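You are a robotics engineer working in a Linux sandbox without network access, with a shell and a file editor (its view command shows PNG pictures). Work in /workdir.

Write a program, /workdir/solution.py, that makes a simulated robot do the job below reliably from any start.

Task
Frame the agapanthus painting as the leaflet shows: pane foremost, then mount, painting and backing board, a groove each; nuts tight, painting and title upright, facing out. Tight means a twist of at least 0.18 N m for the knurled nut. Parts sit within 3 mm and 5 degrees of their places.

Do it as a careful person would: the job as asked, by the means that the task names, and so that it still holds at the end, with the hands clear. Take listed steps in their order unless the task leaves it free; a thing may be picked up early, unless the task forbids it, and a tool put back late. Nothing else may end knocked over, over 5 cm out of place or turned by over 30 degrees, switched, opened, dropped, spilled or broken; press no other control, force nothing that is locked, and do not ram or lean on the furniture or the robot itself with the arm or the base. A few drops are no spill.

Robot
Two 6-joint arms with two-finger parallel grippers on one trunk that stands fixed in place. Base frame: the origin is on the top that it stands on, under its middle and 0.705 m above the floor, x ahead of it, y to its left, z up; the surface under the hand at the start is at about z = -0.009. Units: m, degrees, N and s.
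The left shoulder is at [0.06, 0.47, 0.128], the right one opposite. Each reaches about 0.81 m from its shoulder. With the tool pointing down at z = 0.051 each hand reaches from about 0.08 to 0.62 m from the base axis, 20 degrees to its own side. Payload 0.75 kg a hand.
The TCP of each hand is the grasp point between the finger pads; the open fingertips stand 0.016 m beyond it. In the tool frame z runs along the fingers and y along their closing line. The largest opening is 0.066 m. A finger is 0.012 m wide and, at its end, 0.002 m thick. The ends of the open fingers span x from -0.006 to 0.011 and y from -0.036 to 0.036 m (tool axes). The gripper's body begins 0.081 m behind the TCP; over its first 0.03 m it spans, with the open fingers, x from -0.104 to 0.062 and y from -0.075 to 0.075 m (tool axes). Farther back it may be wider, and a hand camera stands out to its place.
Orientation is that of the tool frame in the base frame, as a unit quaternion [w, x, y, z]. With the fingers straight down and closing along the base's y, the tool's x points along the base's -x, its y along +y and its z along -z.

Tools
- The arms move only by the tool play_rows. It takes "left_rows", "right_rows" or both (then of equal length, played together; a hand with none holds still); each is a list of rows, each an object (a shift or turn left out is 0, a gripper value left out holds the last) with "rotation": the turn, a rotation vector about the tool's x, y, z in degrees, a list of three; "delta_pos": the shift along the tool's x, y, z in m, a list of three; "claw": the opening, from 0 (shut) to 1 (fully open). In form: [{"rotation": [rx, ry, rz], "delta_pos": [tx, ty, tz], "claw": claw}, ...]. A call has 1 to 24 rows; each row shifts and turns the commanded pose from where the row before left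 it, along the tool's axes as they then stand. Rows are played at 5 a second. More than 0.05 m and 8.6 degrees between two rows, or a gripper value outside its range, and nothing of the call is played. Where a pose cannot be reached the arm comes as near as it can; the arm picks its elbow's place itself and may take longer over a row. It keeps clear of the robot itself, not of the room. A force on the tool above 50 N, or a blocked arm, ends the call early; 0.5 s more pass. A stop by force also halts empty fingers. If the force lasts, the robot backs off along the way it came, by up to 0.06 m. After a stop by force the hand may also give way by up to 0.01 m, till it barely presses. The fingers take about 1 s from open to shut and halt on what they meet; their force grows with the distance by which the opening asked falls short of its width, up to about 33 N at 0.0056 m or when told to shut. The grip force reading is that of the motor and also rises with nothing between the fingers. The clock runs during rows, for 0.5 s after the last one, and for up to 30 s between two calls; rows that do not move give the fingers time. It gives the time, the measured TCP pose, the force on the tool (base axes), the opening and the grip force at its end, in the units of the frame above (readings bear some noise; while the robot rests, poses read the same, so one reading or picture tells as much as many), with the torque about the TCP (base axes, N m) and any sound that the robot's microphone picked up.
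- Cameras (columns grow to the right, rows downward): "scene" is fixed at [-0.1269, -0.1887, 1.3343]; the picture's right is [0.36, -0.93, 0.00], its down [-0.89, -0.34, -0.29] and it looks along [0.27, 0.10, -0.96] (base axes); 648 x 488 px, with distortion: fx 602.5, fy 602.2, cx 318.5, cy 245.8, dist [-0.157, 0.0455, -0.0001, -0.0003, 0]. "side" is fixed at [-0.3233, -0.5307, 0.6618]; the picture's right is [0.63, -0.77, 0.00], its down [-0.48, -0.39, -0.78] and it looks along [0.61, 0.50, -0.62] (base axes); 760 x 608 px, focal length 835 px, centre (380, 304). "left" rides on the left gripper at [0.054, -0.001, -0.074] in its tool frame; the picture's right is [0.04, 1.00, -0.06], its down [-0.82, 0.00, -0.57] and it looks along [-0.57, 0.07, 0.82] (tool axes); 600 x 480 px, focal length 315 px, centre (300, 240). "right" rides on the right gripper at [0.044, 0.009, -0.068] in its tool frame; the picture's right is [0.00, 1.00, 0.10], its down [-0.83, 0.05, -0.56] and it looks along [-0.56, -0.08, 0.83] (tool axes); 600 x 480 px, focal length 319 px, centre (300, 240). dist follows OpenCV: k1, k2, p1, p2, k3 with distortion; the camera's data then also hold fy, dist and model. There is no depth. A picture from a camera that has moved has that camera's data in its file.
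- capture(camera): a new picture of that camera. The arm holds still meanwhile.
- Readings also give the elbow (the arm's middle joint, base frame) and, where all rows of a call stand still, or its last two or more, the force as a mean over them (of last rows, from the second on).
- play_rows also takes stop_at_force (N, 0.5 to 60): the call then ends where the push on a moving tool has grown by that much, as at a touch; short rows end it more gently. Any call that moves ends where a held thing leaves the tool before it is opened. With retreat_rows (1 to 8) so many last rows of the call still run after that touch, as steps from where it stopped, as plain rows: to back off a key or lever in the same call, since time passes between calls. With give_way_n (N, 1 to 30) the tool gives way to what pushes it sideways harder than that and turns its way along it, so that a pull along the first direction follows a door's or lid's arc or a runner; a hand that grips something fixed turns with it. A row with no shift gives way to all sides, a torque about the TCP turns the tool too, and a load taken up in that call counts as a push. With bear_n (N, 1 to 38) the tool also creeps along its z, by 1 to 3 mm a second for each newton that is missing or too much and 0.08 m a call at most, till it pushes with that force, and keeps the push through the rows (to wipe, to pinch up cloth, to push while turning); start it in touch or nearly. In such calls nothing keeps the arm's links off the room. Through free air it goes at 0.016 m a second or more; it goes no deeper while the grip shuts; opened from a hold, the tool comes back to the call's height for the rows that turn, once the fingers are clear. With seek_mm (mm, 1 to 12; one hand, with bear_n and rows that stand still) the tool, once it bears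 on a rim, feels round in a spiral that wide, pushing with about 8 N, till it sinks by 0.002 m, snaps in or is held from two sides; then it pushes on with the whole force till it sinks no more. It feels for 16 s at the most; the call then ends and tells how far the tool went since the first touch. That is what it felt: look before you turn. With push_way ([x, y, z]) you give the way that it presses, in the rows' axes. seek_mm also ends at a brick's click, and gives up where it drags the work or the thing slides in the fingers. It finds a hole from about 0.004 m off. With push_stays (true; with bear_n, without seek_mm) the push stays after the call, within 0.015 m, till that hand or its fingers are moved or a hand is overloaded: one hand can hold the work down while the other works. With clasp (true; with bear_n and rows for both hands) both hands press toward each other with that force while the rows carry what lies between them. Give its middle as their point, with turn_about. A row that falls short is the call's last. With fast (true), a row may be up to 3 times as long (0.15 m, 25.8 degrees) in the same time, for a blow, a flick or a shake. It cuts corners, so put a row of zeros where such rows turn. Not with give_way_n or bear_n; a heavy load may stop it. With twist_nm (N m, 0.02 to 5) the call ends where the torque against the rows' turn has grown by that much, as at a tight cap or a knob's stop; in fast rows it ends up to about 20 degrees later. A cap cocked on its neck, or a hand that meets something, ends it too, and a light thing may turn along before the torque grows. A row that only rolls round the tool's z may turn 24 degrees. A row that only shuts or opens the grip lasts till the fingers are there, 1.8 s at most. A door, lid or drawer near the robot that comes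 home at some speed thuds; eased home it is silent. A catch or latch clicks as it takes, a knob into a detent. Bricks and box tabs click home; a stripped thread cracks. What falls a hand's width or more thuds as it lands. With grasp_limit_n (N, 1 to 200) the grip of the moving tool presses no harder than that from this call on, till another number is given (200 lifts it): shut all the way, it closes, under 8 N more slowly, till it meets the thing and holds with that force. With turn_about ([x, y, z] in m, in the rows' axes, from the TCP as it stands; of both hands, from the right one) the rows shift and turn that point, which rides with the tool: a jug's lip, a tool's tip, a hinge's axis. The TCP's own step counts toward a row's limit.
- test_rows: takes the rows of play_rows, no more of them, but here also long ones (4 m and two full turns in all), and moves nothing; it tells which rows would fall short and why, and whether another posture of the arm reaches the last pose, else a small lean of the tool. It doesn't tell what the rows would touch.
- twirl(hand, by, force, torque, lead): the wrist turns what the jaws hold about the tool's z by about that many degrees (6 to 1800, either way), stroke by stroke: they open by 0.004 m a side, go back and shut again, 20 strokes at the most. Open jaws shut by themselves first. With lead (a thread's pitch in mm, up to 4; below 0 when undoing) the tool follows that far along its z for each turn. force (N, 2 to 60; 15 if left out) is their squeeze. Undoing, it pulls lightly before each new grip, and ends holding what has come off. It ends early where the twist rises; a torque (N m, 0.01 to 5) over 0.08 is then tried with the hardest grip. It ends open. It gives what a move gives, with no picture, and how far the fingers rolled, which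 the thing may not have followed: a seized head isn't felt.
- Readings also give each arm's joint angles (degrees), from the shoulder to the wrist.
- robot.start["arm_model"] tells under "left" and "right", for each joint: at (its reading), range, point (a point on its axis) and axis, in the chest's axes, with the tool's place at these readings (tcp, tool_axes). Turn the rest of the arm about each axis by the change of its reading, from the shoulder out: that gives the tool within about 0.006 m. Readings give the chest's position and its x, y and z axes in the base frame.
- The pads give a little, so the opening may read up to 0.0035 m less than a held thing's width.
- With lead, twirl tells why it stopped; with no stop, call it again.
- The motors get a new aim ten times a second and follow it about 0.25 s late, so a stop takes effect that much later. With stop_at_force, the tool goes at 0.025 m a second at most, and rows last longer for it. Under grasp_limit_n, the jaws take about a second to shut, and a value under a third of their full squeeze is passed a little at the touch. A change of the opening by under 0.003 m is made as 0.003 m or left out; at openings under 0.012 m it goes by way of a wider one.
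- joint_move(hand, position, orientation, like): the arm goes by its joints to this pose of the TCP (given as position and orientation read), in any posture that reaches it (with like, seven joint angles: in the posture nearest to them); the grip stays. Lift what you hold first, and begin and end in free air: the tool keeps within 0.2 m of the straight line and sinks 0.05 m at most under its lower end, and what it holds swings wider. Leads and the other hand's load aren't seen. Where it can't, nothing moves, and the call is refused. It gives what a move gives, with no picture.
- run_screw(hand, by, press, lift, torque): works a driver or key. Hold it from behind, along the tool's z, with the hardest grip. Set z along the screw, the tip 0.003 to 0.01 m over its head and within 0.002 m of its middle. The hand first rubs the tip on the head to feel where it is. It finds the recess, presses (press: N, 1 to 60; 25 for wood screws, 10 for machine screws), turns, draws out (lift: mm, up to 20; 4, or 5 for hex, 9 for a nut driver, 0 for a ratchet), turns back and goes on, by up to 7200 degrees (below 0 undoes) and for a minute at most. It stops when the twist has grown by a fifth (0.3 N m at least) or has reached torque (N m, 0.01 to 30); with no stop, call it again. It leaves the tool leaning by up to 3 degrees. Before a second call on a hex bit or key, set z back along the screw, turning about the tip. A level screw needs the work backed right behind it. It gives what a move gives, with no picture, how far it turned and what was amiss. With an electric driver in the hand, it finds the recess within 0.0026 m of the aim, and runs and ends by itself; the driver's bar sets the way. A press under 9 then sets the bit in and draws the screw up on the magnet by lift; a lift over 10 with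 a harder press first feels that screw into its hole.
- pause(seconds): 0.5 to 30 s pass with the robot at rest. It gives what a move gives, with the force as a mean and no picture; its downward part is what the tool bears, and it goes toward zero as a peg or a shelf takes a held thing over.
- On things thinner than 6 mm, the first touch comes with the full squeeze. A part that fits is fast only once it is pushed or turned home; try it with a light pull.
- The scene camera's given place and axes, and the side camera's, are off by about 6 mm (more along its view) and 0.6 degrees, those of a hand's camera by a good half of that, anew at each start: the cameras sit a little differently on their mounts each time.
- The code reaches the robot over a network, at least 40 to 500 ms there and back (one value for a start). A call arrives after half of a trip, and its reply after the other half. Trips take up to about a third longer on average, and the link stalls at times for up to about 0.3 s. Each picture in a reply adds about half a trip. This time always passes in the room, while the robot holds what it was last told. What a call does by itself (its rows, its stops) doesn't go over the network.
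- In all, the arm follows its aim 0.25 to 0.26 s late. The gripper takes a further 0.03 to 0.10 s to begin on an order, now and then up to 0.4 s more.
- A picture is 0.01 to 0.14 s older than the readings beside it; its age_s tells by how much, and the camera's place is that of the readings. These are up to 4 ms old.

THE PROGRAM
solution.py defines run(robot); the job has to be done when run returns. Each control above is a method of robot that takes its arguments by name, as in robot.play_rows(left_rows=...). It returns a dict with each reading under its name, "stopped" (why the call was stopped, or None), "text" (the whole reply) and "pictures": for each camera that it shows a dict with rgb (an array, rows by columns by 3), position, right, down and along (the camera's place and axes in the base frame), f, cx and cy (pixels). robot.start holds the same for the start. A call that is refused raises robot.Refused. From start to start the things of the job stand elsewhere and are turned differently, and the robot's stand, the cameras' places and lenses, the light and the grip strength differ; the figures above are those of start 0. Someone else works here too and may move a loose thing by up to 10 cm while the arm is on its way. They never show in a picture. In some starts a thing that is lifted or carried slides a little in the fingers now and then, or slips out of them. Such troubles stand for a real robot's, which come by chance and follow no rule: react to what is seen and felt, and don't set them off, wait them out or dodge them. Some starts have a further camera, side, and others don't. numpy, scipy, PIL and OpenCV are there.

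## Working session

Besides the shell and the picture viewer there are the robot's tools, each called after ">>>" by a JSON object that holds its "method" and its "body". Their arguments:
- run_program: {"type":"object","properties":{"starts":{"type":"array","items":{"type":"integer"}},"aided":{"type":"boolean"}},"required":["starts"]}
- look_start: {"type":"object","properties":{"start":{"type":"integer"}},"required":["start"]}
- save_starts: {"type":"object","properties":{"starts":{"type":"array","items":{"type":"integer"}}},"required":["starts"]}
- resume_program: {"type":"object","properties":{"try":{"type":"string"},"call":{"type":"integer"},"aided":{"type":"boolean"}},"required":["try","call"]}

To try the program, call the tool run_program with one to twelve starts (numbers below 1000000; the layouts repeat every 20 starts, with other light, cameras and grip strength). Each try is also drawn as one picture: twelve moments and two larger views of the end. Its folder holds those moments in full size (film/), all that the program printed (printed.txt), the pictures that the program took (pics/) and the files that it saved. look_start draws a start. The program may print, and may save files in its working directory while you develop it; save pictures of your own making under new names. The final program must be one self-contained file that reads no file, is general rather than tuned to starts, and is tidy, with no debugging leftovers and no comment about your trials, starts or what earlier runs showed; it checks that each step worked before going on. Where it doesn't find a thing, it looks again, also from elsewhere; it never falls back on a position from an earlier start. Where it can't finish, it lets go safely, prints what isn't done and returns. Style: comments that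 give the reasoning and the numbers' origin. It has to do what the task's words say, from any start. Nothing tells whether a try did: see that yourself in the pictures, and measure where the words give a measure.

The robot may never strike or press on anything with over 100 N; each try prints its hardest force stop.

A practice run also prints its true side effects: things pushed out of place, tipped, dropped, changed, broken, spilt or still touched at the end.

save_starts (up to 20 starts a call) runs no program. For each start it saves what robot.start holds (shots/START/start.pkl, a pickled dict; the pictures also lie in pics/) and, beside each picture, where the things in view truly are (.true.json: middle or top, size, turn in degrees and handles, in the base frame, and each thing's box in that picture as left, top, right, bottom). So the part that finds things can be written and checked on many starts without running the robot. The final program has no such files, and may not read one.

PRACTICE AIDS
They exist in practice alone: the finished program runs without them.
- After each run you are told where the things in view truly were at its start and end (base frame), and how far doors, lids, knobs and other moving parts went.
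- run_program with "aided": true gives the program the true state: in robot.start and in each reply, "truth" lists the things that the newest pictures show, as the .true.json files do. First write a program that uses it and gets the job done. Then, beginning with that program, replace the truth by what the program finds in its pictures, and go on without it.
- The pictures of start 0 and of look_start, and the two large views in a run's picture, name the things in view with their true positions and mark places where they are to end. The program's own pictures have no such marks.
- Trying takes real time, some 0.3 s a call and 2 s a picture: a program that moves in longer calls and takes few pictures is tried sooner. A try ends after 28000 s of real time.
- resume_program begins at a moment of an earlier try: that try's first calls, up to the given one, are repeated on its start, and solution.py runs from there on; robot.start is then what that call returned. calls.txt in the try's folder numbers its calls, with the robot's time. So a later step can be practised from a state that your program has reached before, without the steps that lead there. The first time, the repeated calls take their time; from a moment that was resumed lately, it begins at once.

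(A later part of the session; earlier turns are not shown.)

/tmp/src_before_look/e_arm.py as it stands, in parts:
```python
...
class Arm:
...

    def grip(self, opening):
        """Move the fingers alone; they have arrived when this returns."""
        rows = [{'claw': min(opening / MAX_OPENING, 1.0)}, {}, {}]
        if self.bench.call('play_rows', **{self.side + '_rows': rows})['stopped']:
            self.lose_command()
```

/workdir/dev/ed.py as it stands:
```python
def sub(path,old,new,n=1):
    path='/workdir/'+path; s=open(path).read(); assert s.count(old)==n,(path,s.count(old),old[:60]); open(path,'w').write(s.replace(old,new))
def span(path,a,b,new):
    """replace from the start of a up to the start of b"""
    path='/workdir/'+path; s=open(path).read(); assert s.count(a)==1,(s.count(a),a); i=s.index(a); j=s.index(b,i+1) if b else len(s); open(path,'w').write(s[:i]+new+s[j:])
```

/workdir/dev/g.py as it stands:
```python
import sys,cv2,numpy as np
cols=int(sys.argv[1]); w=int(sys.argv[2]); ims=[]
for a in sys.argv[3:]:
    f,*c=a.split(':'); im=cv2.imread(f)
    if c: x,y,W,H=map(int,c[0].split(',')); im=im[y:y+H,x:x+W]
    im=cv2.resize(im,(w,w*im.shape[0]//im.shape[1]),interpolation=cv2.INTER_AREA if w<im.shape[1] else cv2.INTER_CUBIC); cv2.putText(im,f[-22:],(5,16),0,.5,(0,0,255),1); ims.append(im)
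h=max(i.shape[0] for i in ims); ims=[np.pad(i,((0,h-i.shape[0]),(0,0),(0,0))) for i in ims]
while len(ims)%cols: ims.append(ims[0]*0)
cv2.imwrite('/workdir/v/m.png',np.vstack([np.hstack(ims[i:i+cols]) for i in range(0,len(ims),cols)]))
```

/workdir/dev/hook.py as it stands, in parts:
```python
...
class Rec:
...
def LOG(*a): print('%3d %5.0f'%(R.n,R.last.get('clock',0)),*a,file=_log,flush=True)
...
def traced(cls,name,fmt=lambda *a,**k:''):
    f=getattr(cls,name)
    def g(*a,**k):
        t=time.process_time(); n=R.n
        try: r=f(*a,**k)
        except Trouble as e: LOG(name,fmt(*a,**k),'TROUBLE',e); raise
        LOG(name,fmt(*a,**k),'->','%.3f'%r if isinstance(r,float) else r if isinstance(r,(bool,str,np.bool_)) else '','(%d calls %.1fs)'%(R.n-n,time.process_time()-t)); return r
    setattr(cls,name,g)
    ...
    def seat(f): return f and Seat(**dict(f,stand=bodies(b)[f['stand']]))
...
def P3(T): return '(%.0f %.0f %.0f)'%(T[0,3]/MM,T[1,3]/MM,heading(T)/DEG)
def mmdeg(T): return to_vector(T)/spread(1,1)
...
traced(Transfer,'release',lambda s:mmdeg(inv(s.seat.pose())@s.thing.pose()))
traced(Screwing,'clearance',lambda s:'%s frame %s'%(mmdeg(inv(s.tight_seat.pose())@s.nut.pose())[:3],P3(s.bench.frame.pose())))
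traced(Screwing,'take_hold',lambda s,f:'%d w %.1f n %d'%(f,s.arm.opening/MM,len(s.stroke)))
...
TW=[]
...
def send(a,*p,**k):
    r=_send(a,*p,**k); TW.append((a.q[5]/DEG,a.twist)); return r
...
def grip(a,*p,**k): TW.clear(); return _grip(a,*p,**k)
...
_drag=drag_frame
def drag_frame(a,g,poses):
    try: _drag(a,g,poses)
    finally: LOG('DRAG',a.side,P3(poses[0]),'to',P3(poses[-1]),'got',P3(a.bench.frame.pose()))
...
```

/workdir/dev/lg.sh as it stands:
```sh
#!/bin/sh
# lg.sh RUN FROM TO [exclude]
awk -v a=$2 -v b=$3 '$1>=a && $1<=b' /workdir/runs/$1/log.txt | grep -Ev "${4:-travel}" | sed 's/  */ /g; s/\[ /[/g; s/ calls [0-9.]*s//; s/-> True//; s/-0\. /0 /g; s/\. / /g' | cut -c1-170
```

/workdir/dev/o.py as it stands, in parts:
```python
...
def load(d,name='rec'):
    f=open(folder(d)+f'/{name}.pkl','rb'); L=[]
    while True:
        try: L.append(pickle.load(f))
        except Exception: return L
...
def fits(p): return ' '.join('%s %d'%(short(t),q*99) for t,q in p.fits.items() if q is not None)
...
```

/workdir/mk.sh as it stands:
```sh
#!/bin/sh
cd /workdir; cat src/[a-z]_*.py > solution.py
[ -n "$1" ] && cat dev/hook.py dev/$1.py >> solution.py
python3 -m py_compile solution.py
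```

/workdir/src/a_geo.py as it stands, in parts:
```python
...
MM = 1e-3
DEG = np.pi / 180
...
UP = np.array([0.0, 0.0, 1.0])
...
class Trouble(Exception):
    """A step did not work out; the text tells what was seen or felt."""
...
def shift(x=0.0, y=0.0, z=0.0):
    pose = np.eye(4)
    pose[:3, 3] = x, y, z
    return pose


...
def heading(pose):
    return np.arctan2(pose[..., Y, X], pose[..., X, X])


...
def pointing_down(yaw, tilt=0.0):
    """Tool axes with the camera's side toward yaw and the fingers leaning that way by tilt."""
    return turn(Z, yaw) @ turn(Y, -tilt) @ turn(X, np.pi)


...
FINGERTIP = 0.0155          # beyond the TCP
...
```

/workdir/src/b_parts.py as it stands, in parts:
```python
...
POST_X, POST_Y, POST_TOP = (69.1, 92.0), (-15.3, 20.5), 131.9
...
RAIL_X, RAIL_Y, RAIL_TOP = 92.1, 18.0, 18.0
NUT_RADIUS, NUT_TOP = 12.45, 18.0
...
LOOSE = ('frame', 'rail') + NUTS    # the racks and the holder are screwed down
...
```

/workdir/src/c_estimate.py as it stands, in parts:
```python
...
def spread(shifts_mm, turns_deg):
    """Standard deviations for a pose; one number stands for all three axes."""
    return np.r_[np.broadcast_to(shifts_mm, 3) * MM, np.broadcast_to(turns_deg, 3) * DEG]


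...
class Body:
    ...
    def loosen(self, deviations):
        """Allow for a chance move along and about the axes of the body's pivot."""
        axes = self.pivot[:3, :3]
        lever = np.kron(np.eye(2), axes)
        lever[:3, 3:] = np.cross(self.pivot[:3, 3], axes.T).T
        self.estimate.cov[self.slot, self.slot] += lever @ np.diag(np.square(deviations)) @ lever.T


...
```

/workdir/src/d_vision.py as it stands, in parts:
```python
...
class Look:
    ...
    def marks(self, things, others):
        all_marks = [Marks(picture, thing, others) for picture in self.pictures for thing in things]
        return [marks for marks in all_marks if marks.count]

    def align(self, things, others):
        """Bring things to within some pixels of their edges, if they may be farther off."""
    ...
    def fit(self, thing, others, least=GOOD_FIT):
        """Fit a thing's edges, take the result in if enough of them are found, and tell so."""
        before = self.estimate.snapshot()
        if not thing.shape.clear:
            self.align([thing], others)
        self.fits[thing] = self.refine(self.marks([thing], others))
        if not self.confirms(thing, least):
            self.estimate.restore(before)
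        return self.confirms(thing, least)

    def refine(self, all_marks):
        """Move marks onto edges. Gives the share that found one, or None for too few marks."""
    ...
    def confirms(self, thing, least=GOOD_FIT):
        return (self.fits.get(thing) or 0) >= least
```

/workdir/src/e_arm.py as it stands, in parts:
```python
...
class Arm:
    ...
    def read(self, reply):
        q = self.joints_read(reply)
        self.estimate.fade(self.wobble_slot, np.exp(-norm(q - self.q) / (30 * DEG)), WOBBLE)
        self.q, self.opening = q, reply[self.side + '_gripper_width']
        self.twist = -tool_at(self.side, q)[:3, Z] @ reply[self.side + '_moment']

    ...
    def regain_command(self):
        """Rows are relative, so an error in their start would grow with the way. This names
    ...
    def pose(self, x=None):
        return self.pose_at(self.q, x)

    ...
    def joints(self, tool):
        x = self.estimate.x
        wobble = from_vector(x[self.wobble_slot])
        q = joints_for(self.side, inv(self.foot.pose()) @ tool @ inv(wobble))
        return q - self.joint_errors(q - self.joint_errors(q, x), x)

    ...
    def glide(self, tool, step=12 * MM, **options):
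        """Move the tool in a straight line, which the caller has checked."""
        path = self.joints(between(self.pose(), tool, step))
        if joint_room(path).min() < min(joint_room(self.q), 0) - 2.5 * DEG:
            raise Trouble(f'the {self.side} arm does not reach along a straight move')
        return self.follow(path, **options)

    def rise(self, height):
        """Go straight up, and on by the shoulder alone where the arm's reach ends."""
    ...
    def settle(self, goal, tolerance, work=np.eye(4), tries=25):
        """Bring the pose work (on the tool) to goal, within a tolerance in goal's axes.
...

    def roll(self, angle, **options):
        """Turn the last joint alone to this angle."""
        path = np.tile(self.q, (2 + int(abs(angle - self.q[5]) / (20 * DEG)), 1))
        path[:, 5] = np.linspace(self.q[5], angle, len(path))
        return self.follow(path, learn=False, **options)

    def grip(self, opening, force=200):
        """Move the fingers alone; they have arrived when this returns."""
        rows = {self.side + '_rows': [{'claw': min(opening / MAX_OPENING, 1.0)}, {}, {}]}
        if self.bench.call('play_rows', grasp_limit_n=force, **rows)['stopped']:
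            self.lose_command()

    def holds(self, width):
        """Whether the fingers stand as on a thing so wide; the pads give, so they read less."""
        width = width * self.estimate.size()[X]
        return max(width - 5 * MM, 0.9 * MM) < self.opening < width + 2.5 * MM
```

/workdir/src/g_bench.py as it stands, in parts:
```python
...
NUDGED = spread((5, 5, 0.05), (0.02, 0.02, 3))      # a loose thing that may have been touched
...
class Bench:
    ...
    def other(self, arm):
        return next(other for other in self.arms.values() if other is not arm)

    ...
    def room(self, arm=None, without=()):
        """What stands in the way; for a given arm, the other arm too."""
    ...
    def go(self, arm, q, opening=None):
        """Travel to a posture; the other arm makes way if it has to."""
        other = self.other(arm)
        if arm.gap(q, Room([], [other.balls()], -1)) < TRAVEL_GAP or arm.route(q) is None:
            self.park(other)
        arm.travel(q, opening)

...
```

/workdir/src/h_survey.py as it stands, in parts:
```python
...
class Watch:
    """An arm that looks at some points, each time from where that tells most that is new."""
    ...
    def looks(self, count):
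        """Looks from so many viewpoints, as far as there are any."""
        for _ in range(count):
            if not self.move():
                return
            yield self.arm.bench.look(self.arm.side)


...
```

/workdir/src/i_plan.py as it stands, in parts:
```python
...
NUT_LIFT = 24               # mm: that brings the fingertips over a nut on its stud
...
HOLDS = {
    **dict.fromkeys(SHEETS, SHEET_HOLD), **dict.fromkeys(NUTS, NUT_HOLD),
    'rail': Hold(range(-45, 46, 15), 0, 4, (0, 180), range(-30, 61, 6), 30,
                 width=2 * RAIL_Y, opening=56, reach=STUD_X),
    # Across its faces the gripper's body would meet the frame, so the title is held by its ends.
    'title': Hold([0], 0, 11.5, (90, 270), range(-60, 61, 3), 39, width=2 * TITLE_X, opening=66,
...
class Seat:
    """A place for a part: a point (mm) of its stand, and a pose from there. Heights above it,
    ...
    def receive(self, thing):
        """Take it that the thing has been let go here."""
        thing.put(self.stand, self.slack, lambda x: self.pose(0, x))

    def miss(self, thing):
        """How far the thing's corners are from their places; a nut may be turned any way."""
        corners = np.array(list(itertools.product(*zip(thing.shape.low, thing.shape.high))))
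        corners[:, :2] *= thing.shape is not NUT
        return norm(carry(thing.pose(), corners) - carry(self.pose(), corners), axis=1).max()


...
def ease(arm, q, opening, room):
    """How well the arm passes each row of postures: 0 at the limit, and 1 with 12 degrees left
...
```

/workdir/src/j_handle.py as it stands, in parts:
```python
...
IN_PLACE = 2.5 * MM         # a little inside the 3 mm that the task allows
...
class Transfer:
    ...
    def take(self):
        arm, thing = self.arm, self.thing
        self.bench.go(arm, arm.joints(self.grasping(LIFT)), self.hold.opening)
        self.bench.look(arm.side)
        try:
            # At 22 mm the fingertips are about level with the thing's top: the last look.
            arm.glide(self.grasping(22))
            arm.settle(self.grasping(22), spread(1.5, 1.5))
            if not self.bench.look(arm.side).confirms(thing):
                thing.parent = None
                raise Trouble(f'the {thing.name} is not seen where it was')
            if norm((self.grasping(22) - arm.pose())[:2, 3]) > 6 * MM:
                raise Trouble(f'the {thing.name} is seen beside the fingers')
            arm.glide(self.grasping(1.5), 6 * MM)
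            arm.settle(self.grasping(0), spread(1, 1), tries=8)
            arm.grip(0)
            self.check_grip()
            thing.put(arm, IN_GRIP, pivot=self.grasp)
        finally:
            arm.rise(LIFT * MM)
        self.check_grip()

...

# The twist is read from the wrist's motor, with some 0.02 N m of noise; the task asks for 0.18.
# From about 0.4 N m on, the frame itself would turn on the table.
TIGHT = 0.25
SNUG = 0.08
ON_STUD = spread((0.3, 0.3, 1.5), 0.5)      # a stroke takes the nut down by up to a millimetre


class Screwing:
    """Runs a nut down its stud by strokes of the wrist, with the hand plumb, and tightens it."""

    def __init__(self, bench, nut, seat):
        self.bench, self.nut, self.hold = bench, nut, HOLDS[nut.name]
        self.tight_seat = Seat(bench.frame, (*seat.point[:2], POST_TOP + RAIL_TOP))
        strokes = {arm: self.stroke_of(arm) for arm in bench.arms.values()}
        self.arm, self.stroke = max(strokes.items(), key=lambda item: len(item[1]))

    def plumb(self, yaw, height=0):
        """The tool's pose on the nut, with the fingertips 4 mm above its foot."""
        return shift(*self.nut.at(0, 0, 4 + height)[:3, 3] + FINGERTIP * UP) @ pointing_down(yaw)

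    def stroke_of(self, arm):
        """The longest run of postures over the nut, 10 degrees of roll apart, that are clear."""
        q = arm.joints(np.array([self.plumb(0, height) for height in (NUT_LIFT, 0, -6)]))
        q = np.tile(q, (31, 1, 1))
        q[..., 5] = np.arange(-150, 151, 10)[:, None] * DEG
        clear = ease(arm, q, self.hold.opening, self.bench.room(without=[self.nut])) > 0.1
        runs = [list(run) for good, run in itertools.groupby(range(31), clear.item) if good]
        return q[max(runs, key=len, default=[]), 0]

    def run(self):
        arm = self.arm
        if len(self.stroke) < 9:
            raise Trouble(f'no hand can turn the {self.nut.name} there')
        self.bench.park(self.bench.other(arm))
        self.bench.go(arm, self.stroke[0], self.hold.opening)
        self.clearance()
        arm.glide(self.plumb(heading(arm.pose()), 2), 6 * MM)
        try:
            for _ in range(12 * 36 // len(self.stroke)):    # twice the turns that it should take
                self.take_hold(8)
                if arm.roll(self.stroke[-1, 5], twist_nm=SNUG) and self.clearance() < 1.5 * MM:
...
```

View /workdir/v/m.png

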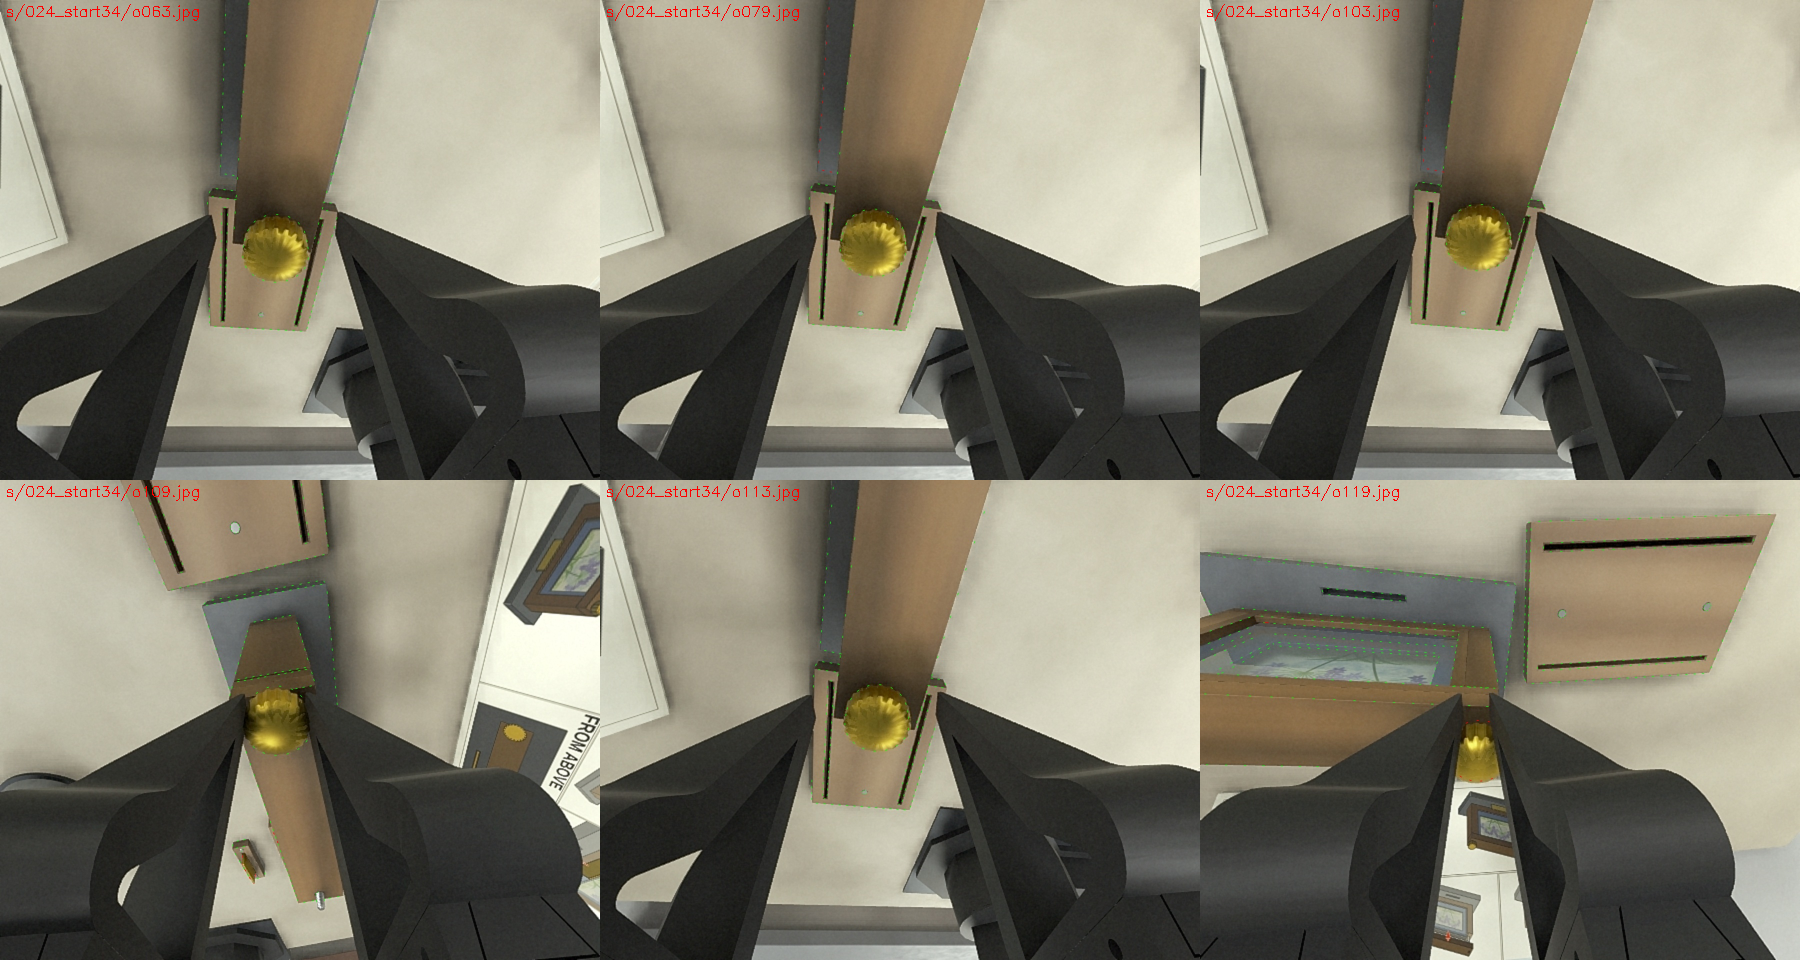

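```bash
cd /workdir && cat > /tmp/e.py <<'EOF'
exec(open('/workdir/dev/ed.py').read())
span('src/j_handle.py',"# The twist is read from","def drag_frame",'''# The twist is read from the wrist's motor, with some 0.02 N m of noise; the task asks for 0.18.
# From about 0.4 N m on, the frame itself would turn on the table.
TIGHT = 0.25
SNUG = 0.04
RUNNING_GRIP = 14           # N: the pads slip well above SNUG, and so take up a late stop


class Screwing:
    """Runs a nut down its stud by strokes of the wrist, with the hand plumb, and tightens it."""

    def __init__(self, bench, nut, seat):
        self.bench, self.nut, self.hold = bench, nut, HOLDS[nut.name]
        self.seat = Seat(bench.frame, (*seat.point[:2], POST_TOP + RAIL_TOP),
                         slack=spread((0.2, 0.2, 3), 0.3))
        strokes = {arm: self.stroke_of(arm) for arm in bench.arms.values()}
        self.arm, self.stroke = max(strokes.items(), key=lambda item: len(item[1]))

    def plumb(self, yaw, height=0):
        """With the fingertips 5 mm over the rail, the pads are on the nut all its way down."""
        return shift(*self.seat.pose(5 + height)[:3, 3] + FINGERTIP * UP) @ pointing_down(yaw)

    def stroke_of(self, arm):
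        """The longest run of postures over the nut, 10 degrees of roll apart, that are clear."""
        q = arm.joints(np.array([self.plumb(0, height) for height in (NUT_LIFT + 5, 0)]))
        q = np.tile(q, (31, 1, 1))
        q[..., 5] = np.arange(-150, 151, 10)[:, None] * DEG
        clear = ease(arm, q, self.hold.opening, self.bench.room(without=[self.nut])) > 0.1
        runs = [list(run) for good, run in itertools.groupby(range(31), clear.item) if good]
        return q[max(runs, key=len, default=[]), 0]

    def run(self):
        arm = self.arm
        if len(self.stroke) < 10:
            raise Trouble(f'no hand can turn the {self.nut.name} there')
        first, last = self.stroke[[0, -1], 5]
        # Pictures from two ends of a half turn tell where the wrist's axis truly is.
        self.bench.go(arm, self.stroke[:19][-1], self.hold.opening)
        self.bench.look(arm.side)
        arm.roll(first)
        self.bench.look(arm.side)
        try:
            arm.glide(self.plumb(heading(arm.pose()), 2), 6 * MM)
            for _ in range(12 * 36 // len(self.stroke)):    # twice the turns that it should take
                idle = self.take_hold(first, RUNNING_GRIP)
                stopped = arm.roll(last, twist_nm=SNUG)
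                self.check_hold()
                if (stopped or arm.twist - idle > 2 * SNUG) and self.tighten(first):
                    break
            else:
                raise Trouble(f'the {self.nut.name} does not come tight')
        finally:
            self.let_go()
            arm.rise(NUT_LIFT * MM)
        self.check_seating()

    def let_go(self):
        """The frame slides more easily than the arm gives way, so it has followed the hand."""
        self.arm.grip(self.hold.opening)
        self.bench.frame.loosen(NUDGED / 2)

    def take_hold(self, angle, force):
        """Grip the nut anew at this roll. Gives the twist that is read on a free roll forward."""
        arm = self.arm
        self.let_go()
        arm.regain_command()
        arm.roll(angle - 5 * DEG)
        self.seat.receive(self.nut)
        self.bench.look(arm.side)
        arm.settle(self.plumb(heading(arm.pose())), spread((0.5, 0.5, 1), (1, 1, 20)), tries=8)
        arm.roll(angle)
        idle = arm.twist
        arm.grip(0, force)
        self.check_hold()
        return idle

    def check_hold(self):
        if not self.arm.holds(self.hold.width):
            raise Trouble(f'the {self.nut.name} is not felt between the fingers')

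    def tighten(self, angle):
        """Wind the soft wrist up in small steps, until two readings in a row are high enough.
        The pads may creep round the nut at first, so they take hold anew every 14 degrees.
        Gives False if the nut turns out to run free still."""
        arm = self.arm
        for _ in range(6):
            idle, twists = self.take_hold(angle, 200), [0]
            while arm.command[5] < angle + 14 * DEG or twists[-1] > TIGHT:
                arm.send([arm.command + (0.3 if twists[-1] > TIGHT else 2) * DEG * np.eye(6)[5]])
                twists.append(arm.twist - idle)
                self.check_hold()
                if min(twists[-2:]) > TIGHT:
                    return True
            if np.mean(twists[-4:]) < 1.5 * SNUG:
                break
            angle = arm.q[5]
        return False

    def check_seating(self):
        """A nut that binds on its way down would feel tight as well."""
        self.seat.receive(self.nut)
        seen = [look.confirms(self.nut)
                for look in Watch(self.arm, [self.seat.pose(NUT_TOP + 2)[:3, 3]]).looks(2)]
        if not any(seen) or self.seat.miss(self.nut) > IN_PLACE:
            raise Trouble(f'the {self.nut.name} feels tight, but is not seen down on the rail')


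''')
span('dev/hook.py',"traced(Screwing,'clearance'","TW=[]","""traced(Screwing,'check_seating',lambda s:mmdeg(inv(s.seat.pose())@s.nut.pose())[:3])
traced(Screwing,'take_hold',lambda s,a,f:'%.0f %d w %.1f n %d frame %s'%(a/DEG,f,s.arm.opening/MM,len(s.stroke),P3(s.bench.frame.pose())))
_lg=Screwing.let_go
def let_go(s): LOG('  twist',' '.join('%.0f:%.2f'%x for x in TW[-14:])); _lg(s)
Screwing.let_go=let_go
""")
EOF
python3 /tmp/e.py; ./mk.sh t_rest
```

```text
(no output)
```

>>> {"method": "resume_program", "body": {"try": "016_start34", "call": 255, "aided": true}}

```text
start 34: the program ran to its end; ended at 875 s after 166 calls; force stops 0; side effects: none; picture: runs/025_start34/film.png
truly, at the start (base frame, m): standing frame middle [0.276, 0.073, 0.069], turned -89.0 degrees; acrylic pane middle [0.226, 0.274, 0.048], turned -88.0 degrees; blue window mount middle [0.242, -0.155, 0.048], turned -88.0 degrees; agapanthus painting middle [0.314, 0.277, 0.048], turned -88.0 degrees; backing board middle [0.325, -0.152, 0.048], turned -88.0 degrees; top rail middle [0.113, 0.247, 0.005], turned 115.0 degrees; title plate middle [0.181, -0.157, 0.011], turned -88.0 degrees; knurled nut middle [0.183, -0.057, 0.005], turned -166.0 degrees; knurled nut middle [0.371, -0.087, 0.005], turned -15.0 degrees; framing leaflet middle [0.547, 0.074, 0.126], turned -90.0 degrees
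truly, at the end (base frame, m): standing frame middle [0.29, 0.078, 0.069], turned -96.0 degrees; acrylic pane middle [0.282, 0.078, 0.073], turned -96.0 degrees; blue window mount middle [0.289, 0.078, 0.073], turned -96.0 degrees; agapanthus painting middle [0.295, 0.077, 0.073], turned -96.0 degrees; backing board middle [0.302, 0.076, 0.073], turned -96.0 degrees; top rail middle [0.292, 0.077, 0.123], turned 84.0 degrees; title plate middle [0.181, -0.157, 0.011], turned -88.0 degrees; knurled nut middle [0.3, 0.154, 0.139], turned -9.0 degrees; knurled nut middle [0.371, -0.087, 0.005], turned -15.0 degrees; framing leaflet middle [0.547, 0.074, 0.126], turned -90.0 degrees
first nut: the first nut is not felt between the fingers
first nut: the first nut is not felt between the fingers
, line 2301, in run
    for nut,end in j.nuts_and_studs(): j.fit(nut,end)
                                       ~~~~~^^^^^^^^^
  File "solution.py", line 2133, in fit
    self.step(thing, seats, EASY if attempt == 0 else WORKABLE + 0.1)
    ~~~~~~~~~^^^^^^^^^^^^^^^^^^^^^^^^^^^^^^^^^^^^^^^^^^^^^^^^^^^^^^^^
  File "solution.py", line 2261, in step
    try: _step(j,t,seats,w)
         ~~~~~^^^^^^^^^^^^^
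  File "solution.py", line 2162, in step
    self.fitted[thing] = screwing.tight_seat
                         ^^^^^^^^^^^^^^^^^^^
AttributeError: 'Screwing' object has no attribute 'tight_seat'
```

```bash
cd /workdir && sed -i 's/screwing.tight_seat/screwing.seat/' src/k_job.py; sh dev/lg.sh 025_start34 45 170 'travel|settle' | sed 's/; the commanded pose.*//; s/play_rows stopped //' | head -120; cat > dev/tn.py <<'EOF'
exec(open('/workdir/dev/o.py').read())
L=load(sys.argv[1]+'*'); last=None
for i,(n,kw,o) in enumerate(L):
    if int(sys.argv[2])<=i<=int(sys.argv[3]) and n=='capture':
        s=' '.join('%s %s %.0f/%d'%(t['name'][:4],np.round(np.array(t['centre'])/MM).astype(int),t['yaw'],t['tilt']) for t in o['truth'] if any(k in t['name'] for k in sys.argv[4:]) and ('nut' not in t['name'] or t['centre'][2]>.05))
        if s!=last: print(i,s)
        last=s
EOF
python3 dev/tn.py 025 45 170 nut stand
```

```text
 49 631 look s fram 88 rrck 91 lrck 97 seco 99 hold 99 rail 91 moun 47 firs 88
 52 638 look l fram 96 rrck 86 lrck 93 seco 99 rail 92 firs 93
 54 642 look l lrck 92 fram 96 rail 99 firs 99
 55 644 twist 135:0.03 0:-0.01 -0:-0.02 30:-0.01 -150:-0.06 -150:0.05
 58 647 look l fram 91 lrck 86 rail 86 firs 94
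 61 652 take_hold -150 14 w 22.6 n 31 frame (280 75 -88) -> 0.031 (6)
 62 656 twist 150:0.08
 65 663 look l fram 81 lrck 88 rail 94 firs 94
 67 667 take_hold -150 14 w 21.1 n 31 frame (280 76 -89) -> 0.063 (5)
 68 672 twist 150:0.07
 71 678 look l fram 91 lrck 91 rail 99 firs 99
 74 684 take_hold -150 14 w 22.3 n 31 frame (280 76 -89) -> 0.064 (6)
 75 691 twist 150:0.06
 78 697 look l fram 99 lrck 91 rail 85 firs 99
 80 701 take_hold -150 14 w 22.3 n 31 frame (280 76 -89) -> 0.043 (5)
 81 706 twist 150:0.02
 84 712 look l fram 95 lrck 91 rail 90 firs 99
 89 720 take_hold -150 14 w 21.1 n 31 frame (280 76 -89) -> 0.055 (8)
 90 725 twist 149:0.08
 93 731 look l fram 79 lrck 90 rail 99 firs 99
 96 737 take_hold -150 14 w 22.3 n 31 frame (281 78 -89) -> -0.003 (6)
 97 741 twist 150:0.08
100 747 look l fram 95 lrck 88 rail 94 firs 99
103 754 take_hold -150 14 w 22.3 n 31 frame (281 81 -89) -> 0.077 (6)
104 759 STOP in row 16 (left hand): the held thing left the tool
104 759 twist 133:-0.01
106 763 !!!!! TROUBLE the first nut is not felt between the fingers
106 763 ===== first nut
110 774 look s fram 92 rrck 91 lrck 92 seco 99 hold 99 rail 91 moun 55 firs 88
113 781 look l fram 95 rrck 95 lrck 93 seco 99 rail 91 firs 94
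115 784 look l lrck 94 fram 85 rail 99 firs 99
116 787 twist 133:0.03 0:-0.02 30:0.02 -150:-0.00 -150:0.04
119 790 look l fram 92 lrck 90 rail 21 firs 33
122 796 take_hold -150 14 w 22.6 n 31 frame (286 80 -91) -> 0.027 (6)
123 799 STOP in row 9 (left hand): the held thing left the tool
123 799 twist -25:-0.03
125 803 !!!!! TROUBLE the first nut is not felt between the fingers
125 803 ===== first nut
129 810 look s fram 84 rrck 91 lrck 92 seco 99 hold 99 rail 91 moun 49 firs 93
132 817 look l fram 91 rrck 95 lrck 90 seco 99 rail 95 firs 99
134 821 look l fram 89 lrck 93 rail 99 firs 99
135 823 twist -26:0.01 -0:0.05 30:0.01 -150:-0.02 -150:0.02
138 826 look l fram 80 lrck 93 rail 58 firs 60
144 836 take_hold -150 14 w 22.3 n 31 frame (294 80 -96) -> 0.059 (9)
145 841 twist 149:0.16
148 847 look l fram 88 lrck 91 rail 99 firs 99
156 858 take_hold -150 200 w 21.4 n 31 frame (293 80 -95) -> -0.006 (11)
160 863 twist -149:0.36 -149:0.24 -147:0.38 -146:0.27
164 870 look l fram 97 lrck 89 rail 99 firs 99
166 875 look l fram 95 lrck 81 rail 92 firs 94
166 875 check_seating [0 0.1 0 ] -> (4)
49 stan [276  73  69] -89/0 knur [277 149 144] 142/0
65 stan [276  73  69] -89/0 knur [277 149 143] -157/0
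71 stan [277  73  69] -89/0 knur [278 150 143] -93/0
78 stan [277  74  69] -89/0 knur [278 150 142] -32/0
84 stan [277  74  69] -89/0 knur [278 150 141] 31/0
93 stan [277  75  69] -89/0 knur [279 152 140] 91/0
100 stan [278  78  69] -90/0 knur [280 155 140] 151/0
110 stan [280  78  69] -91/0 knur [283 154 139] 9/0
129 stan [288  77  69] -96/0 knur [299 153 139] 0/0
148 stan [289  78  69] -96/0 knur [300 154 139] -6/0
164 stan [290  78  69] -96/0 knur [300 154 139] -9/0
```

```bash
cd /workdir && python3 dev/g.py 3 600 runs/025_start34/o115.jpg:300,0,600,700 runs/025_start34/o119.jpg:300,0,600,700 runs/025_start34/o138.jpg:300,0,600,700
```

```text
(no output)
```

View /workdir/v/m.png

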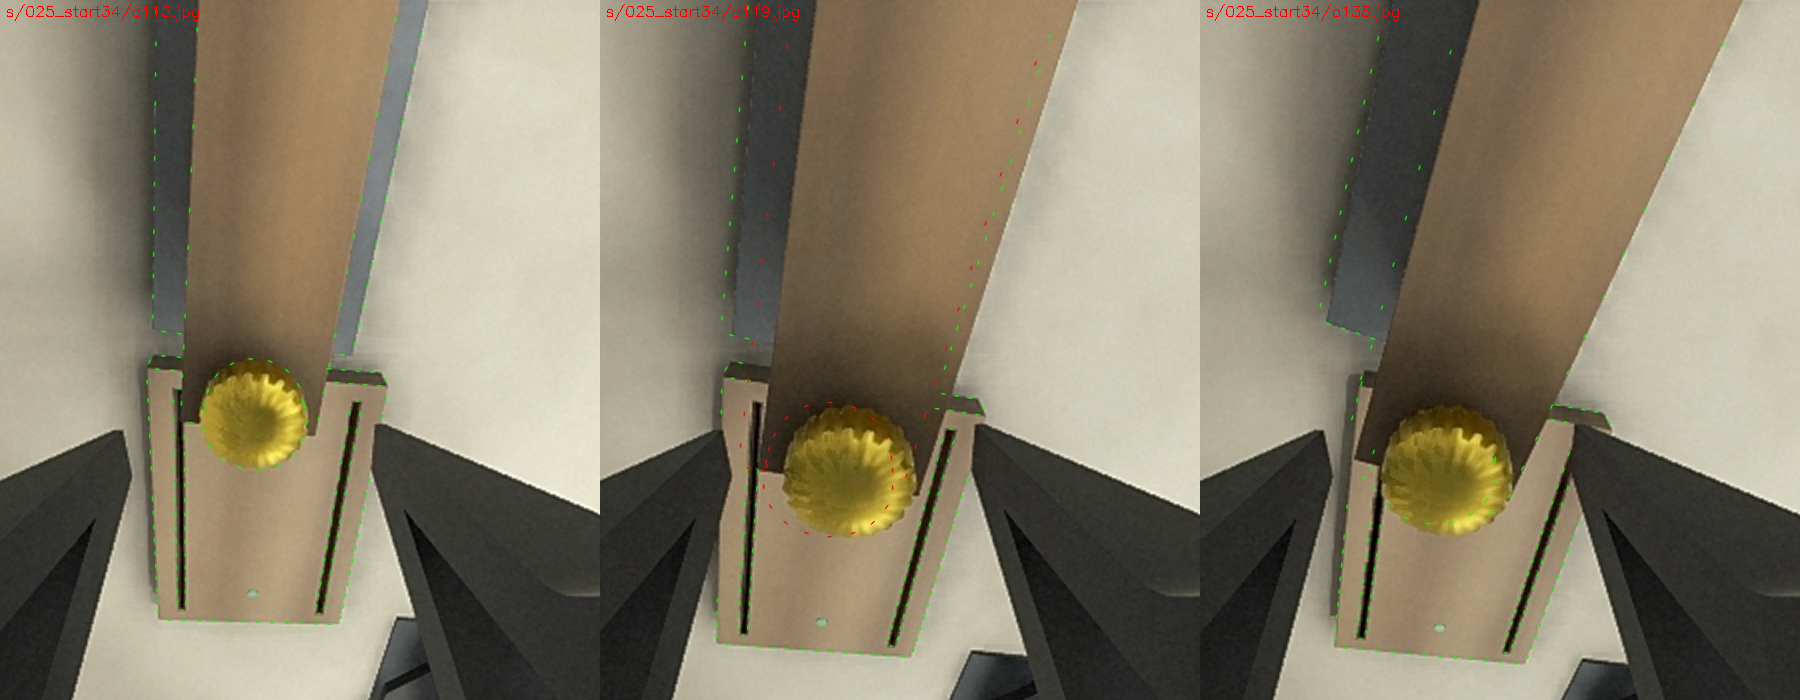

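```bash
cd /workdir && cat > /tmp/e.py <<'EOF'
exec(open('/workdir/dev/ed.py').read())
sub('src/d_vision.py','''        if not thing.shape.clear:
            self.align([thing], others)
        self.fits[thing] = self.refine(self.marks([thing], others))
''','''        # From above, little else of the frame shows than the rail and the nuts on it.
        group = [thing] + [other for other in others if other.parent is thing and other.name in LOOSE]
        if not thing.shape.clear:
            self.align(group, others)
        self.fits[thing] = self.refine(self.marks(group, others))
''')
sub('src/j_handle.py','''SNUG = 0.04
RUNNING_GRIP = 14           # N: the pads slip well above SNUG, and so take up a late stop
''','''SNUG = 0.07                 # a free nut takes under 0.03 N m
''')
sub('src/j_handle.py','''                idle = self.take_hold(first, RUNNING_GRIP)
                stopped = arm.roll(last, twist_nm=SNUG)
                self.check_hold()
                if (stopped or arm.twist - idle > 2 * SNUG) and self.tighten(first):
''','''                if self.run_down(first, last) and self.tighten(first):
''')
sub('src/j_handle.py','def take_hold(self, angle, force):','def take_hold(self, angle):')
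sub('src/j_handle.py','arm.grip(0, force)','arm.grip(0)')
sub('src/j_handle.py','self.take_hold(angle, 200)','self.take_hold(angle)')
sub('src/j_handle.py','< 1.5 * SNUG','< SNUG')
sub('src/j_handle.py','''    def tighten(self''','''    def run_down(self, first, last):
        """One stroke, slow enough that a stop comes only 8 degrees late. Tells if the nut is snug."""
        arm, idle = self.arm, self.take_hold(first)
        for angle in np.linspace(first, last, 4)[1:]:
            stopped = arm.roll(angle, 6 * DEG, twist_nm=SNUG)
            self.check_hold()
            if stopped or arm.twist - idle > 2 * SNUG:
                return True
        return False

    def tighten(self''')
sub('src/e_arm.py','def roll(self, angle, **options):','def roll(self, angle, step=20 * DEG, **options):')
sub('src/e_arm.py','/ (20 * DEG)), 1))','/ step), 1))')
sub('src/e_arm.py','def grip(self, opening, force=200):','def grip(self, opening):')
sub('src/e_arm.py',"'play_rows', grasp_limit_n=force, **rows","'play_rows', **rows")
sub('dev/hook.py',"lambda s,a,f:'%.0f %d w %.1f n %d frame %s'%(a/DEG,f,","lambda s,a:'%.0f w %.1f n %d frame %s'%(a/DEG,")
EOF
python3 /tmp/e.py; ./mk.sh t_rest
```

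```text
(no output)
```

>>> {"method": "resume_program", "body": {"try": "016_start34", "call": 255, "aided": true}}

```text
start 34: the program ran to its end; ended at 1841 s after 538 calls; force stops 0; side effects: none; picture: runs/026_start34/film.png
truly, at the start (base frame, m): standing frame middle [0.276, 0.073, 0.069], turned -89.0 degrees; acrylic pane middle [0.226, 0.274, 0.048], turned -88.0 degrees; blue window mount middle [0.242, -0.155, 0.048], turned -88.0 degrees; agapanthus painting middle [0.314, 0.277, 0.048], turned -88.0 degrees; backing board middle [0.325, -0.152, 0.048], turned -88.0 degrees; top rail middle [0.113, 0.247, 0.005], turned 115.0 degrees; title plate middle [0.181, -0.157, 0.011], turned -88.0 degrees; knurled nut middle [0.183, -0.057, 0.005], turned -166.0 degrees; knurled nut middle [0.371, -0.087, 0.005], turned -15.0 degrees; framing leaflet middle [0.547, 0.074, 0.126], turned -90.0 degrees
truly, at the end (base frame, m): standing frame middle [0.25, 0.077, 0.069], turned -120.0 degrees; acrylic pane middle [0.243, 0.081, 0.073], turned -120.0 degrees; blue window mount middle [0.249, 0.078, 0.073], turned -120.0 degrees; agapanthus painting middle [0.255, 0.074, 0.073], turned -120.0 degrees; top rail middle [0.252, 0.075, 0.123], turned 60.0 degrees; title plate middle [0.123, 0.097, -0.002], turned 153.0 degrees; knurled nut middle [0.29, 0.143, 0.139], turned -24.0 degrees; knurled nut middle [0.214, 0.01, 0.139], turned 121.0 degrees; framing leaflet middle [0.547, 0.074, 0.126], turned -90.0 degrees
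second nut: the frame is not seen where it was
title: the title is not seen where it was
title: the fingers stood 0.0 mm apart, which is not the width of the title
title: the title is neither in its stand nor in the frame
title: the fingers stood 0.0 mm apart, which is not the width of the title
title: the title is neither in its stand nor in the frame
title: the fingers stood 0.0 mm apart, which is not the width of the title
title: the title is neither in its stand nor in the frame
title: the title is neither in its stand nor in the frame
title: the title is neither in its stand nor in the frame
Traceback (most recent call last):
  File "solution.py", line 2310, in run
    j.fit(b.things['title']); j.leave()
    ~~~~~^^^^^^^^^^^^^^^^^^^
  File "solution.py", line 2146, in fit
    raise Trouble(f'the {thing.name} could not be fitted')
<run_path>.Trouble: the title could not be fitted
```

```bash
cd /workdir && sed -i 's/| cut -c1-170/| sed "s,; the commanded pose.*,,; s,play_rows stopped ,,; s, -> (, (," | cut -c1-170/' dev/lg.sh; sh dev/lg.sh 026_start34 45 450 'travel|settle|look|nod|measure' | head -150; python3 dev/tn.py 026 45 400 stand | tr '\n' ';'
```

```text
 46 632 twist 124:0.03 -0:-0.04 0:-0.03 30:0.03 -150:0.01 -150:0.05
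 52 639 take_hold -150 w 21.7 n 31 frame (280 75 -88) -> 0.031 (6)
 53 643 twist -82:-0.06
 62 655 take_hold -150 w 21.4 n 31 frame (279 76 -88) -> 0.006 (9)
 69 664 twist -148:0.08 -146:0.02 -144:0.04 -142:0.12 -140:0.08 -138:0.08 -136:0.08
 75 672 take_hold -136 w 21.4 n 31 frame (279 76 -88) -> 0.019 (6)
 82 680 twist -135:0.07 -133:0.03 -131:0.03 -128:0.03 -127:0.05 -125:0.03 -123:-0.01
 88 689 take_hold -150 w 22.0 n 31 frame (280 76 -88) -> 0.010 (6)
 91 702 twist -50:0.04 50:0.07 150:0.03
 97 713 take_hold -150 w 20.5 n 31 frame (280 76 -89) -> 0.021 (6)
100 728 twist -50:0.09 50:0.08 150:0.06
107 740 take_hold -150 w 22.0 n 31 frame (281 76 -89) -> -0.004 (7)
110 754 twist -50:0.05 50:0.06 150:0.02
116 765 take_hold -150 w 22.0 n 31 frame (281 76 -89) -> 0.051 (6)
119 780 twist -50:0.04 50:0.04 150:0.09
125 791 take_hold -150 w 20.5 n 31 frame (281 76 -89) -> -0.020 (6)
128 805 twist -50:0.06 50:0.07 150:0.02
134 816 take_hold -150 w 22.0 n 31 frame (281 76 -89) -> 0.016 (6)
137 832 twist -50:0.05 50:0.04 150:0.08
143 842 take_hold -150 w 22.0 n 31 frame (281 76 -89) -> -0.001 (6)
144 847 twist -51:0.24
151 857 take_hold -150 w 20.8 n 31 frame (280 73 -90) -> 0.027 (7)
156 864 twist -149:0.26 -147:0.39 -147:0.22 -145:0.40 -145:0.40
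162 875 check_seating [0 0 -0.1] (4)
162 875 DONE first nut miss 0.1
162 875 ===== second nut
165 882 !!!!! TROUBLE the frame is not seen where it was
165 882 ===== second nut
166 882 find frame 0.24334600760456274 -> False (0)
168 888 find frame 0.2170212765957447 -> False (0)
172 903 find frame 0.8105263157894737  (0)
175 913 __init__ PLAN second nut right ease 1.00 tilt 15 (0)
186 936 take w 21.1 (11)
232 1001 release [-0.7 0.1 -0.2 0 0 0 ] (4)
232 1001 ===== second nut
243 1033 twist -43:0.01 0:0.00 0:0.02 29:0.06 -150:-0.01 -150:0.00
252 1045 take_hold -150 w 21.7 n 31 frame (248 81 -115) -> 0.030 (9)
255 1059 twist -50:0.02 50:0.03 150:0.02
261 1070 take_hold -150 w 20.8 n 31 frame (247 81 -115) -> 0.001 (6)
264 1084 twist -50:0.01 50:0.04 150:0.02
272 1098 take_hold -150 w 22.0 n 31 frame (247 81 -115) -> 0.025 (8)
275 1112 twist -51:0.03 50:0.01 150:0.07
284 1126 take_hold -150 w 21.7 n 31 frame (247 81 -115) -> 0.060 (9)
287 1140 twist -50:0.07 50:0.06 149:0.05
292 1150 take_hold -150 w 21.1 n 31 frame (247 81 -115) -> 0.013 (5)
295 1164 twist -50:0.04 50:0.04 150:0.06
301 1175 take_hold -150 w 22.3 n 31 frame (247 81 -115) -> 0.038 (6)
304 1189 twist -50:0.02 50:0.07 150:0.04
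309 1198 take_hold -150 w 21.4 n 31 frame (247 81 -115) -> 0.044 (5)
311 1208 twist -50:0.06 49:0.27
316 1217 take_hold -150 w 22.3 n 31 frame (253 80 -119) -> 0.008 (5)
318 1219 twist -149:0.39 -149:0.31
325 1233 check_seating [0.1 -0.2 2.4] (5)
325 1233 DONE second nut miss 2.4
325 1233 ===== title
328 1243 __init__ PLAN title right ease 0.81 tilt 3 RELAY (124 93 154) (0)
346 1279 take w 50.8 (18)
383 1353 release [3.4 10.6 0 0 0 -0.1] (11)
383 1353 ===== title
390 1378 __init__ PLAN title left ease 0.68 tilt 39 (0)
396 1392 take w 66.0 TROUBLE the title is not seen where it was
396 1392 !!!!! TROUBLE the title is not seen where it was
396 1392 ===== title
406 1422 __init__ PLAN title right ease 0.85 tilt 3 RELAY (124 93 154) (0)
417 1450 take w 65.7 TROUBLE the fingers stood 0.0 mm apart, which is not the width of the title
417 1450 !!!!! TROUBLE the fingers stood 0.0 mm apart, which is not the width of the title
417 1450 ===== title
430 1493 !!!!! TROUBLE the title is neither in its stand nor in the frame
430 1493 ===== title
442 1533 __init__ PLAN title right ease 0.82 tilt 3 RELAY (124 93 154) (0)
45 stan [276  73  69] -89/0;94 stan [277  73  69] -89/0;103 stan [277  73  69] -90/0;147 stan [245  79  69] -116/0;227 stan [244  79  69] -116/0;258 stan [243  79  69] -116/0;267 stan [244  79  69] -116/0;278 stan [243  79  69] -116/0;314 stan [250  77  69] -120/0;
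```

```bash
cd /workdir && grep STOP runs/026_start34/log.txt | cut -c1-120; sh dev/lg.sh 026_start34 326 417 'travel' | head -70; python3 dev/tn.py 026 326 400 title | tr '\n' ';'
```

```text
 53   643 STOP play_rows stopped in row 14 (left hand): the torque grew by the amount asked; the commanded pose is now t
328 1243 look s fram 88 rrck 93 lrck 93 hold 99 rail 84 moun 61 seco 93 firs 99
328 1243 __init__ PLAN title right ease 0.81 tilt 3 RELAY (124 93 154) (0)
331 1258 look r hold 97 titl 99
339 1269 settle r [0.8 0 1.2 0.4 0.3 -0.1]  (7)
340 1269 look r hold 95 titl 99
344 1275 settle r [0.6 0.1 -0.4 -0.3 0.1 -0.1]  (3)
346 1279 take w 50.8 (18)
347 1279 look s fram 86 lrck 93 rrck 96 rail 85 moun 61 seco 93 firs 88
353 1299 look lr lrck 91 fram 76 titl 91 moun 82 rail 91
353 1299 measure [2.3 2.8 38.5 2.3 3 38.8] d 2.45 in [-0.2 -0.5 0.1 -1 -0.2 0 ] (2)
354 1302 nod 10 [0.8 7.5 11.9 0.8 7.4 11.2] -> 11.547 (1)
355 1303 settle r [-0.9 0.5 -0.5 1.4 1.4 -0.1]  (1)
365 1318 settle r [-0.2 0.5 -0.3 0.8 1 0.2]  (10)
367 1318 look lr fram 83 lrck 89 titl 94 moun 99
367 1318 measure [0 0.5 3.1 0 0.7 2.1] d 2.45 in [-0.1 -0.4 0.3 -1 -0.3 0.1] (2)
371 1324 settle r [0.3 0.1 1.3 -0.5 0.5 0.3]  (4)
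372 1326 nod -1.5 [0.1 0.7 1 0.1 1 0.4] -> 0.732 (1)
376 1330 look lr lrck 90 fram 81 titl 29 rrck 99 moun 91 rail 86
381 1350 look l fram 86 lrck 97 titl 47 moun 29 rail 99
383 1353 look l fram 85 lrck 88 titl 56 moun 22 rail 99
383 1353 release [3.4 10.6 0 0 0 -0.1] (11)
383 1353 ===== title
390 1378 look s fram 86 rrck 93 lrck 93 hold 99 titl 74 rail 84 moun 56 seco 88 firs 99
390 1378 __init__ PLAN title left ease 0.68 tilt 39 (0)
393 1387 look l titl 33 fram 99
394 1389 settle l [-0.9 0.8 1.2 0.1 -0.2 -0.1]  (0)
395 1389 look l titl 26 fram 84
396 1392 take w 66.0 TROUBLE the title is not seen where it was
396 1392 !!!!! TROUBLE the title is not seen where it was
396 1392 ===== title
401 1408 look r hold 99 rrck 95 titl 75
403 1414 look r fram 69 hold 97 rrck 75 titl 72
406 1422 look s fram 86 rrck 94 lrck 93 hold 99 rail 82 moun 61 seco 88 firs 99
406 1422 __init__ PLAN title right ease 0.85 tilt 3 RELAY (124 93 154) (0)
409 1436 look r hold 97 rrck 91 titl 90
411 1439 settle r [0.4 0.8 0.4 -0.5 0 0 ]  (1)
412 1439 look r hold 99 titl 90
414 1443 settle r [0.2 0 -0.4 -0.4 -0.2 0 ]  (1)
417 1450 take w 65.7 TROUBLE the fingers stood 0.0 mm apart, which is not the width of the title
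417 1450 !!!!! TROUBLE the fingers stood 0.0 mm apart, which is not the width of the title
417 1450 ===== title
328 titl [ 181 -157   11] -88/0;347 titl [ 181 -159   57] -88/0;352 titl [117  91  46] 153/0;366 titl [120  92  10] 153/2;375 titl [123  97  -2] 153/90;
```

```bash
cd /workdir && python3 dev/g.py 3 620 runs/026_start34/o340.jpg:200,200,800,640 runs/026_start34/o367.jpg:200,50,800,640 runs/026_start34/o367.jpg:1400,200,800,640 runs/026_start34/o376.jpg:1400,200,800,640 runs/026_start34/o412.jpg:200,200,800,640 runs/026_start34/o325.jpg:300,100,600,480
```

```text
(no output)
```

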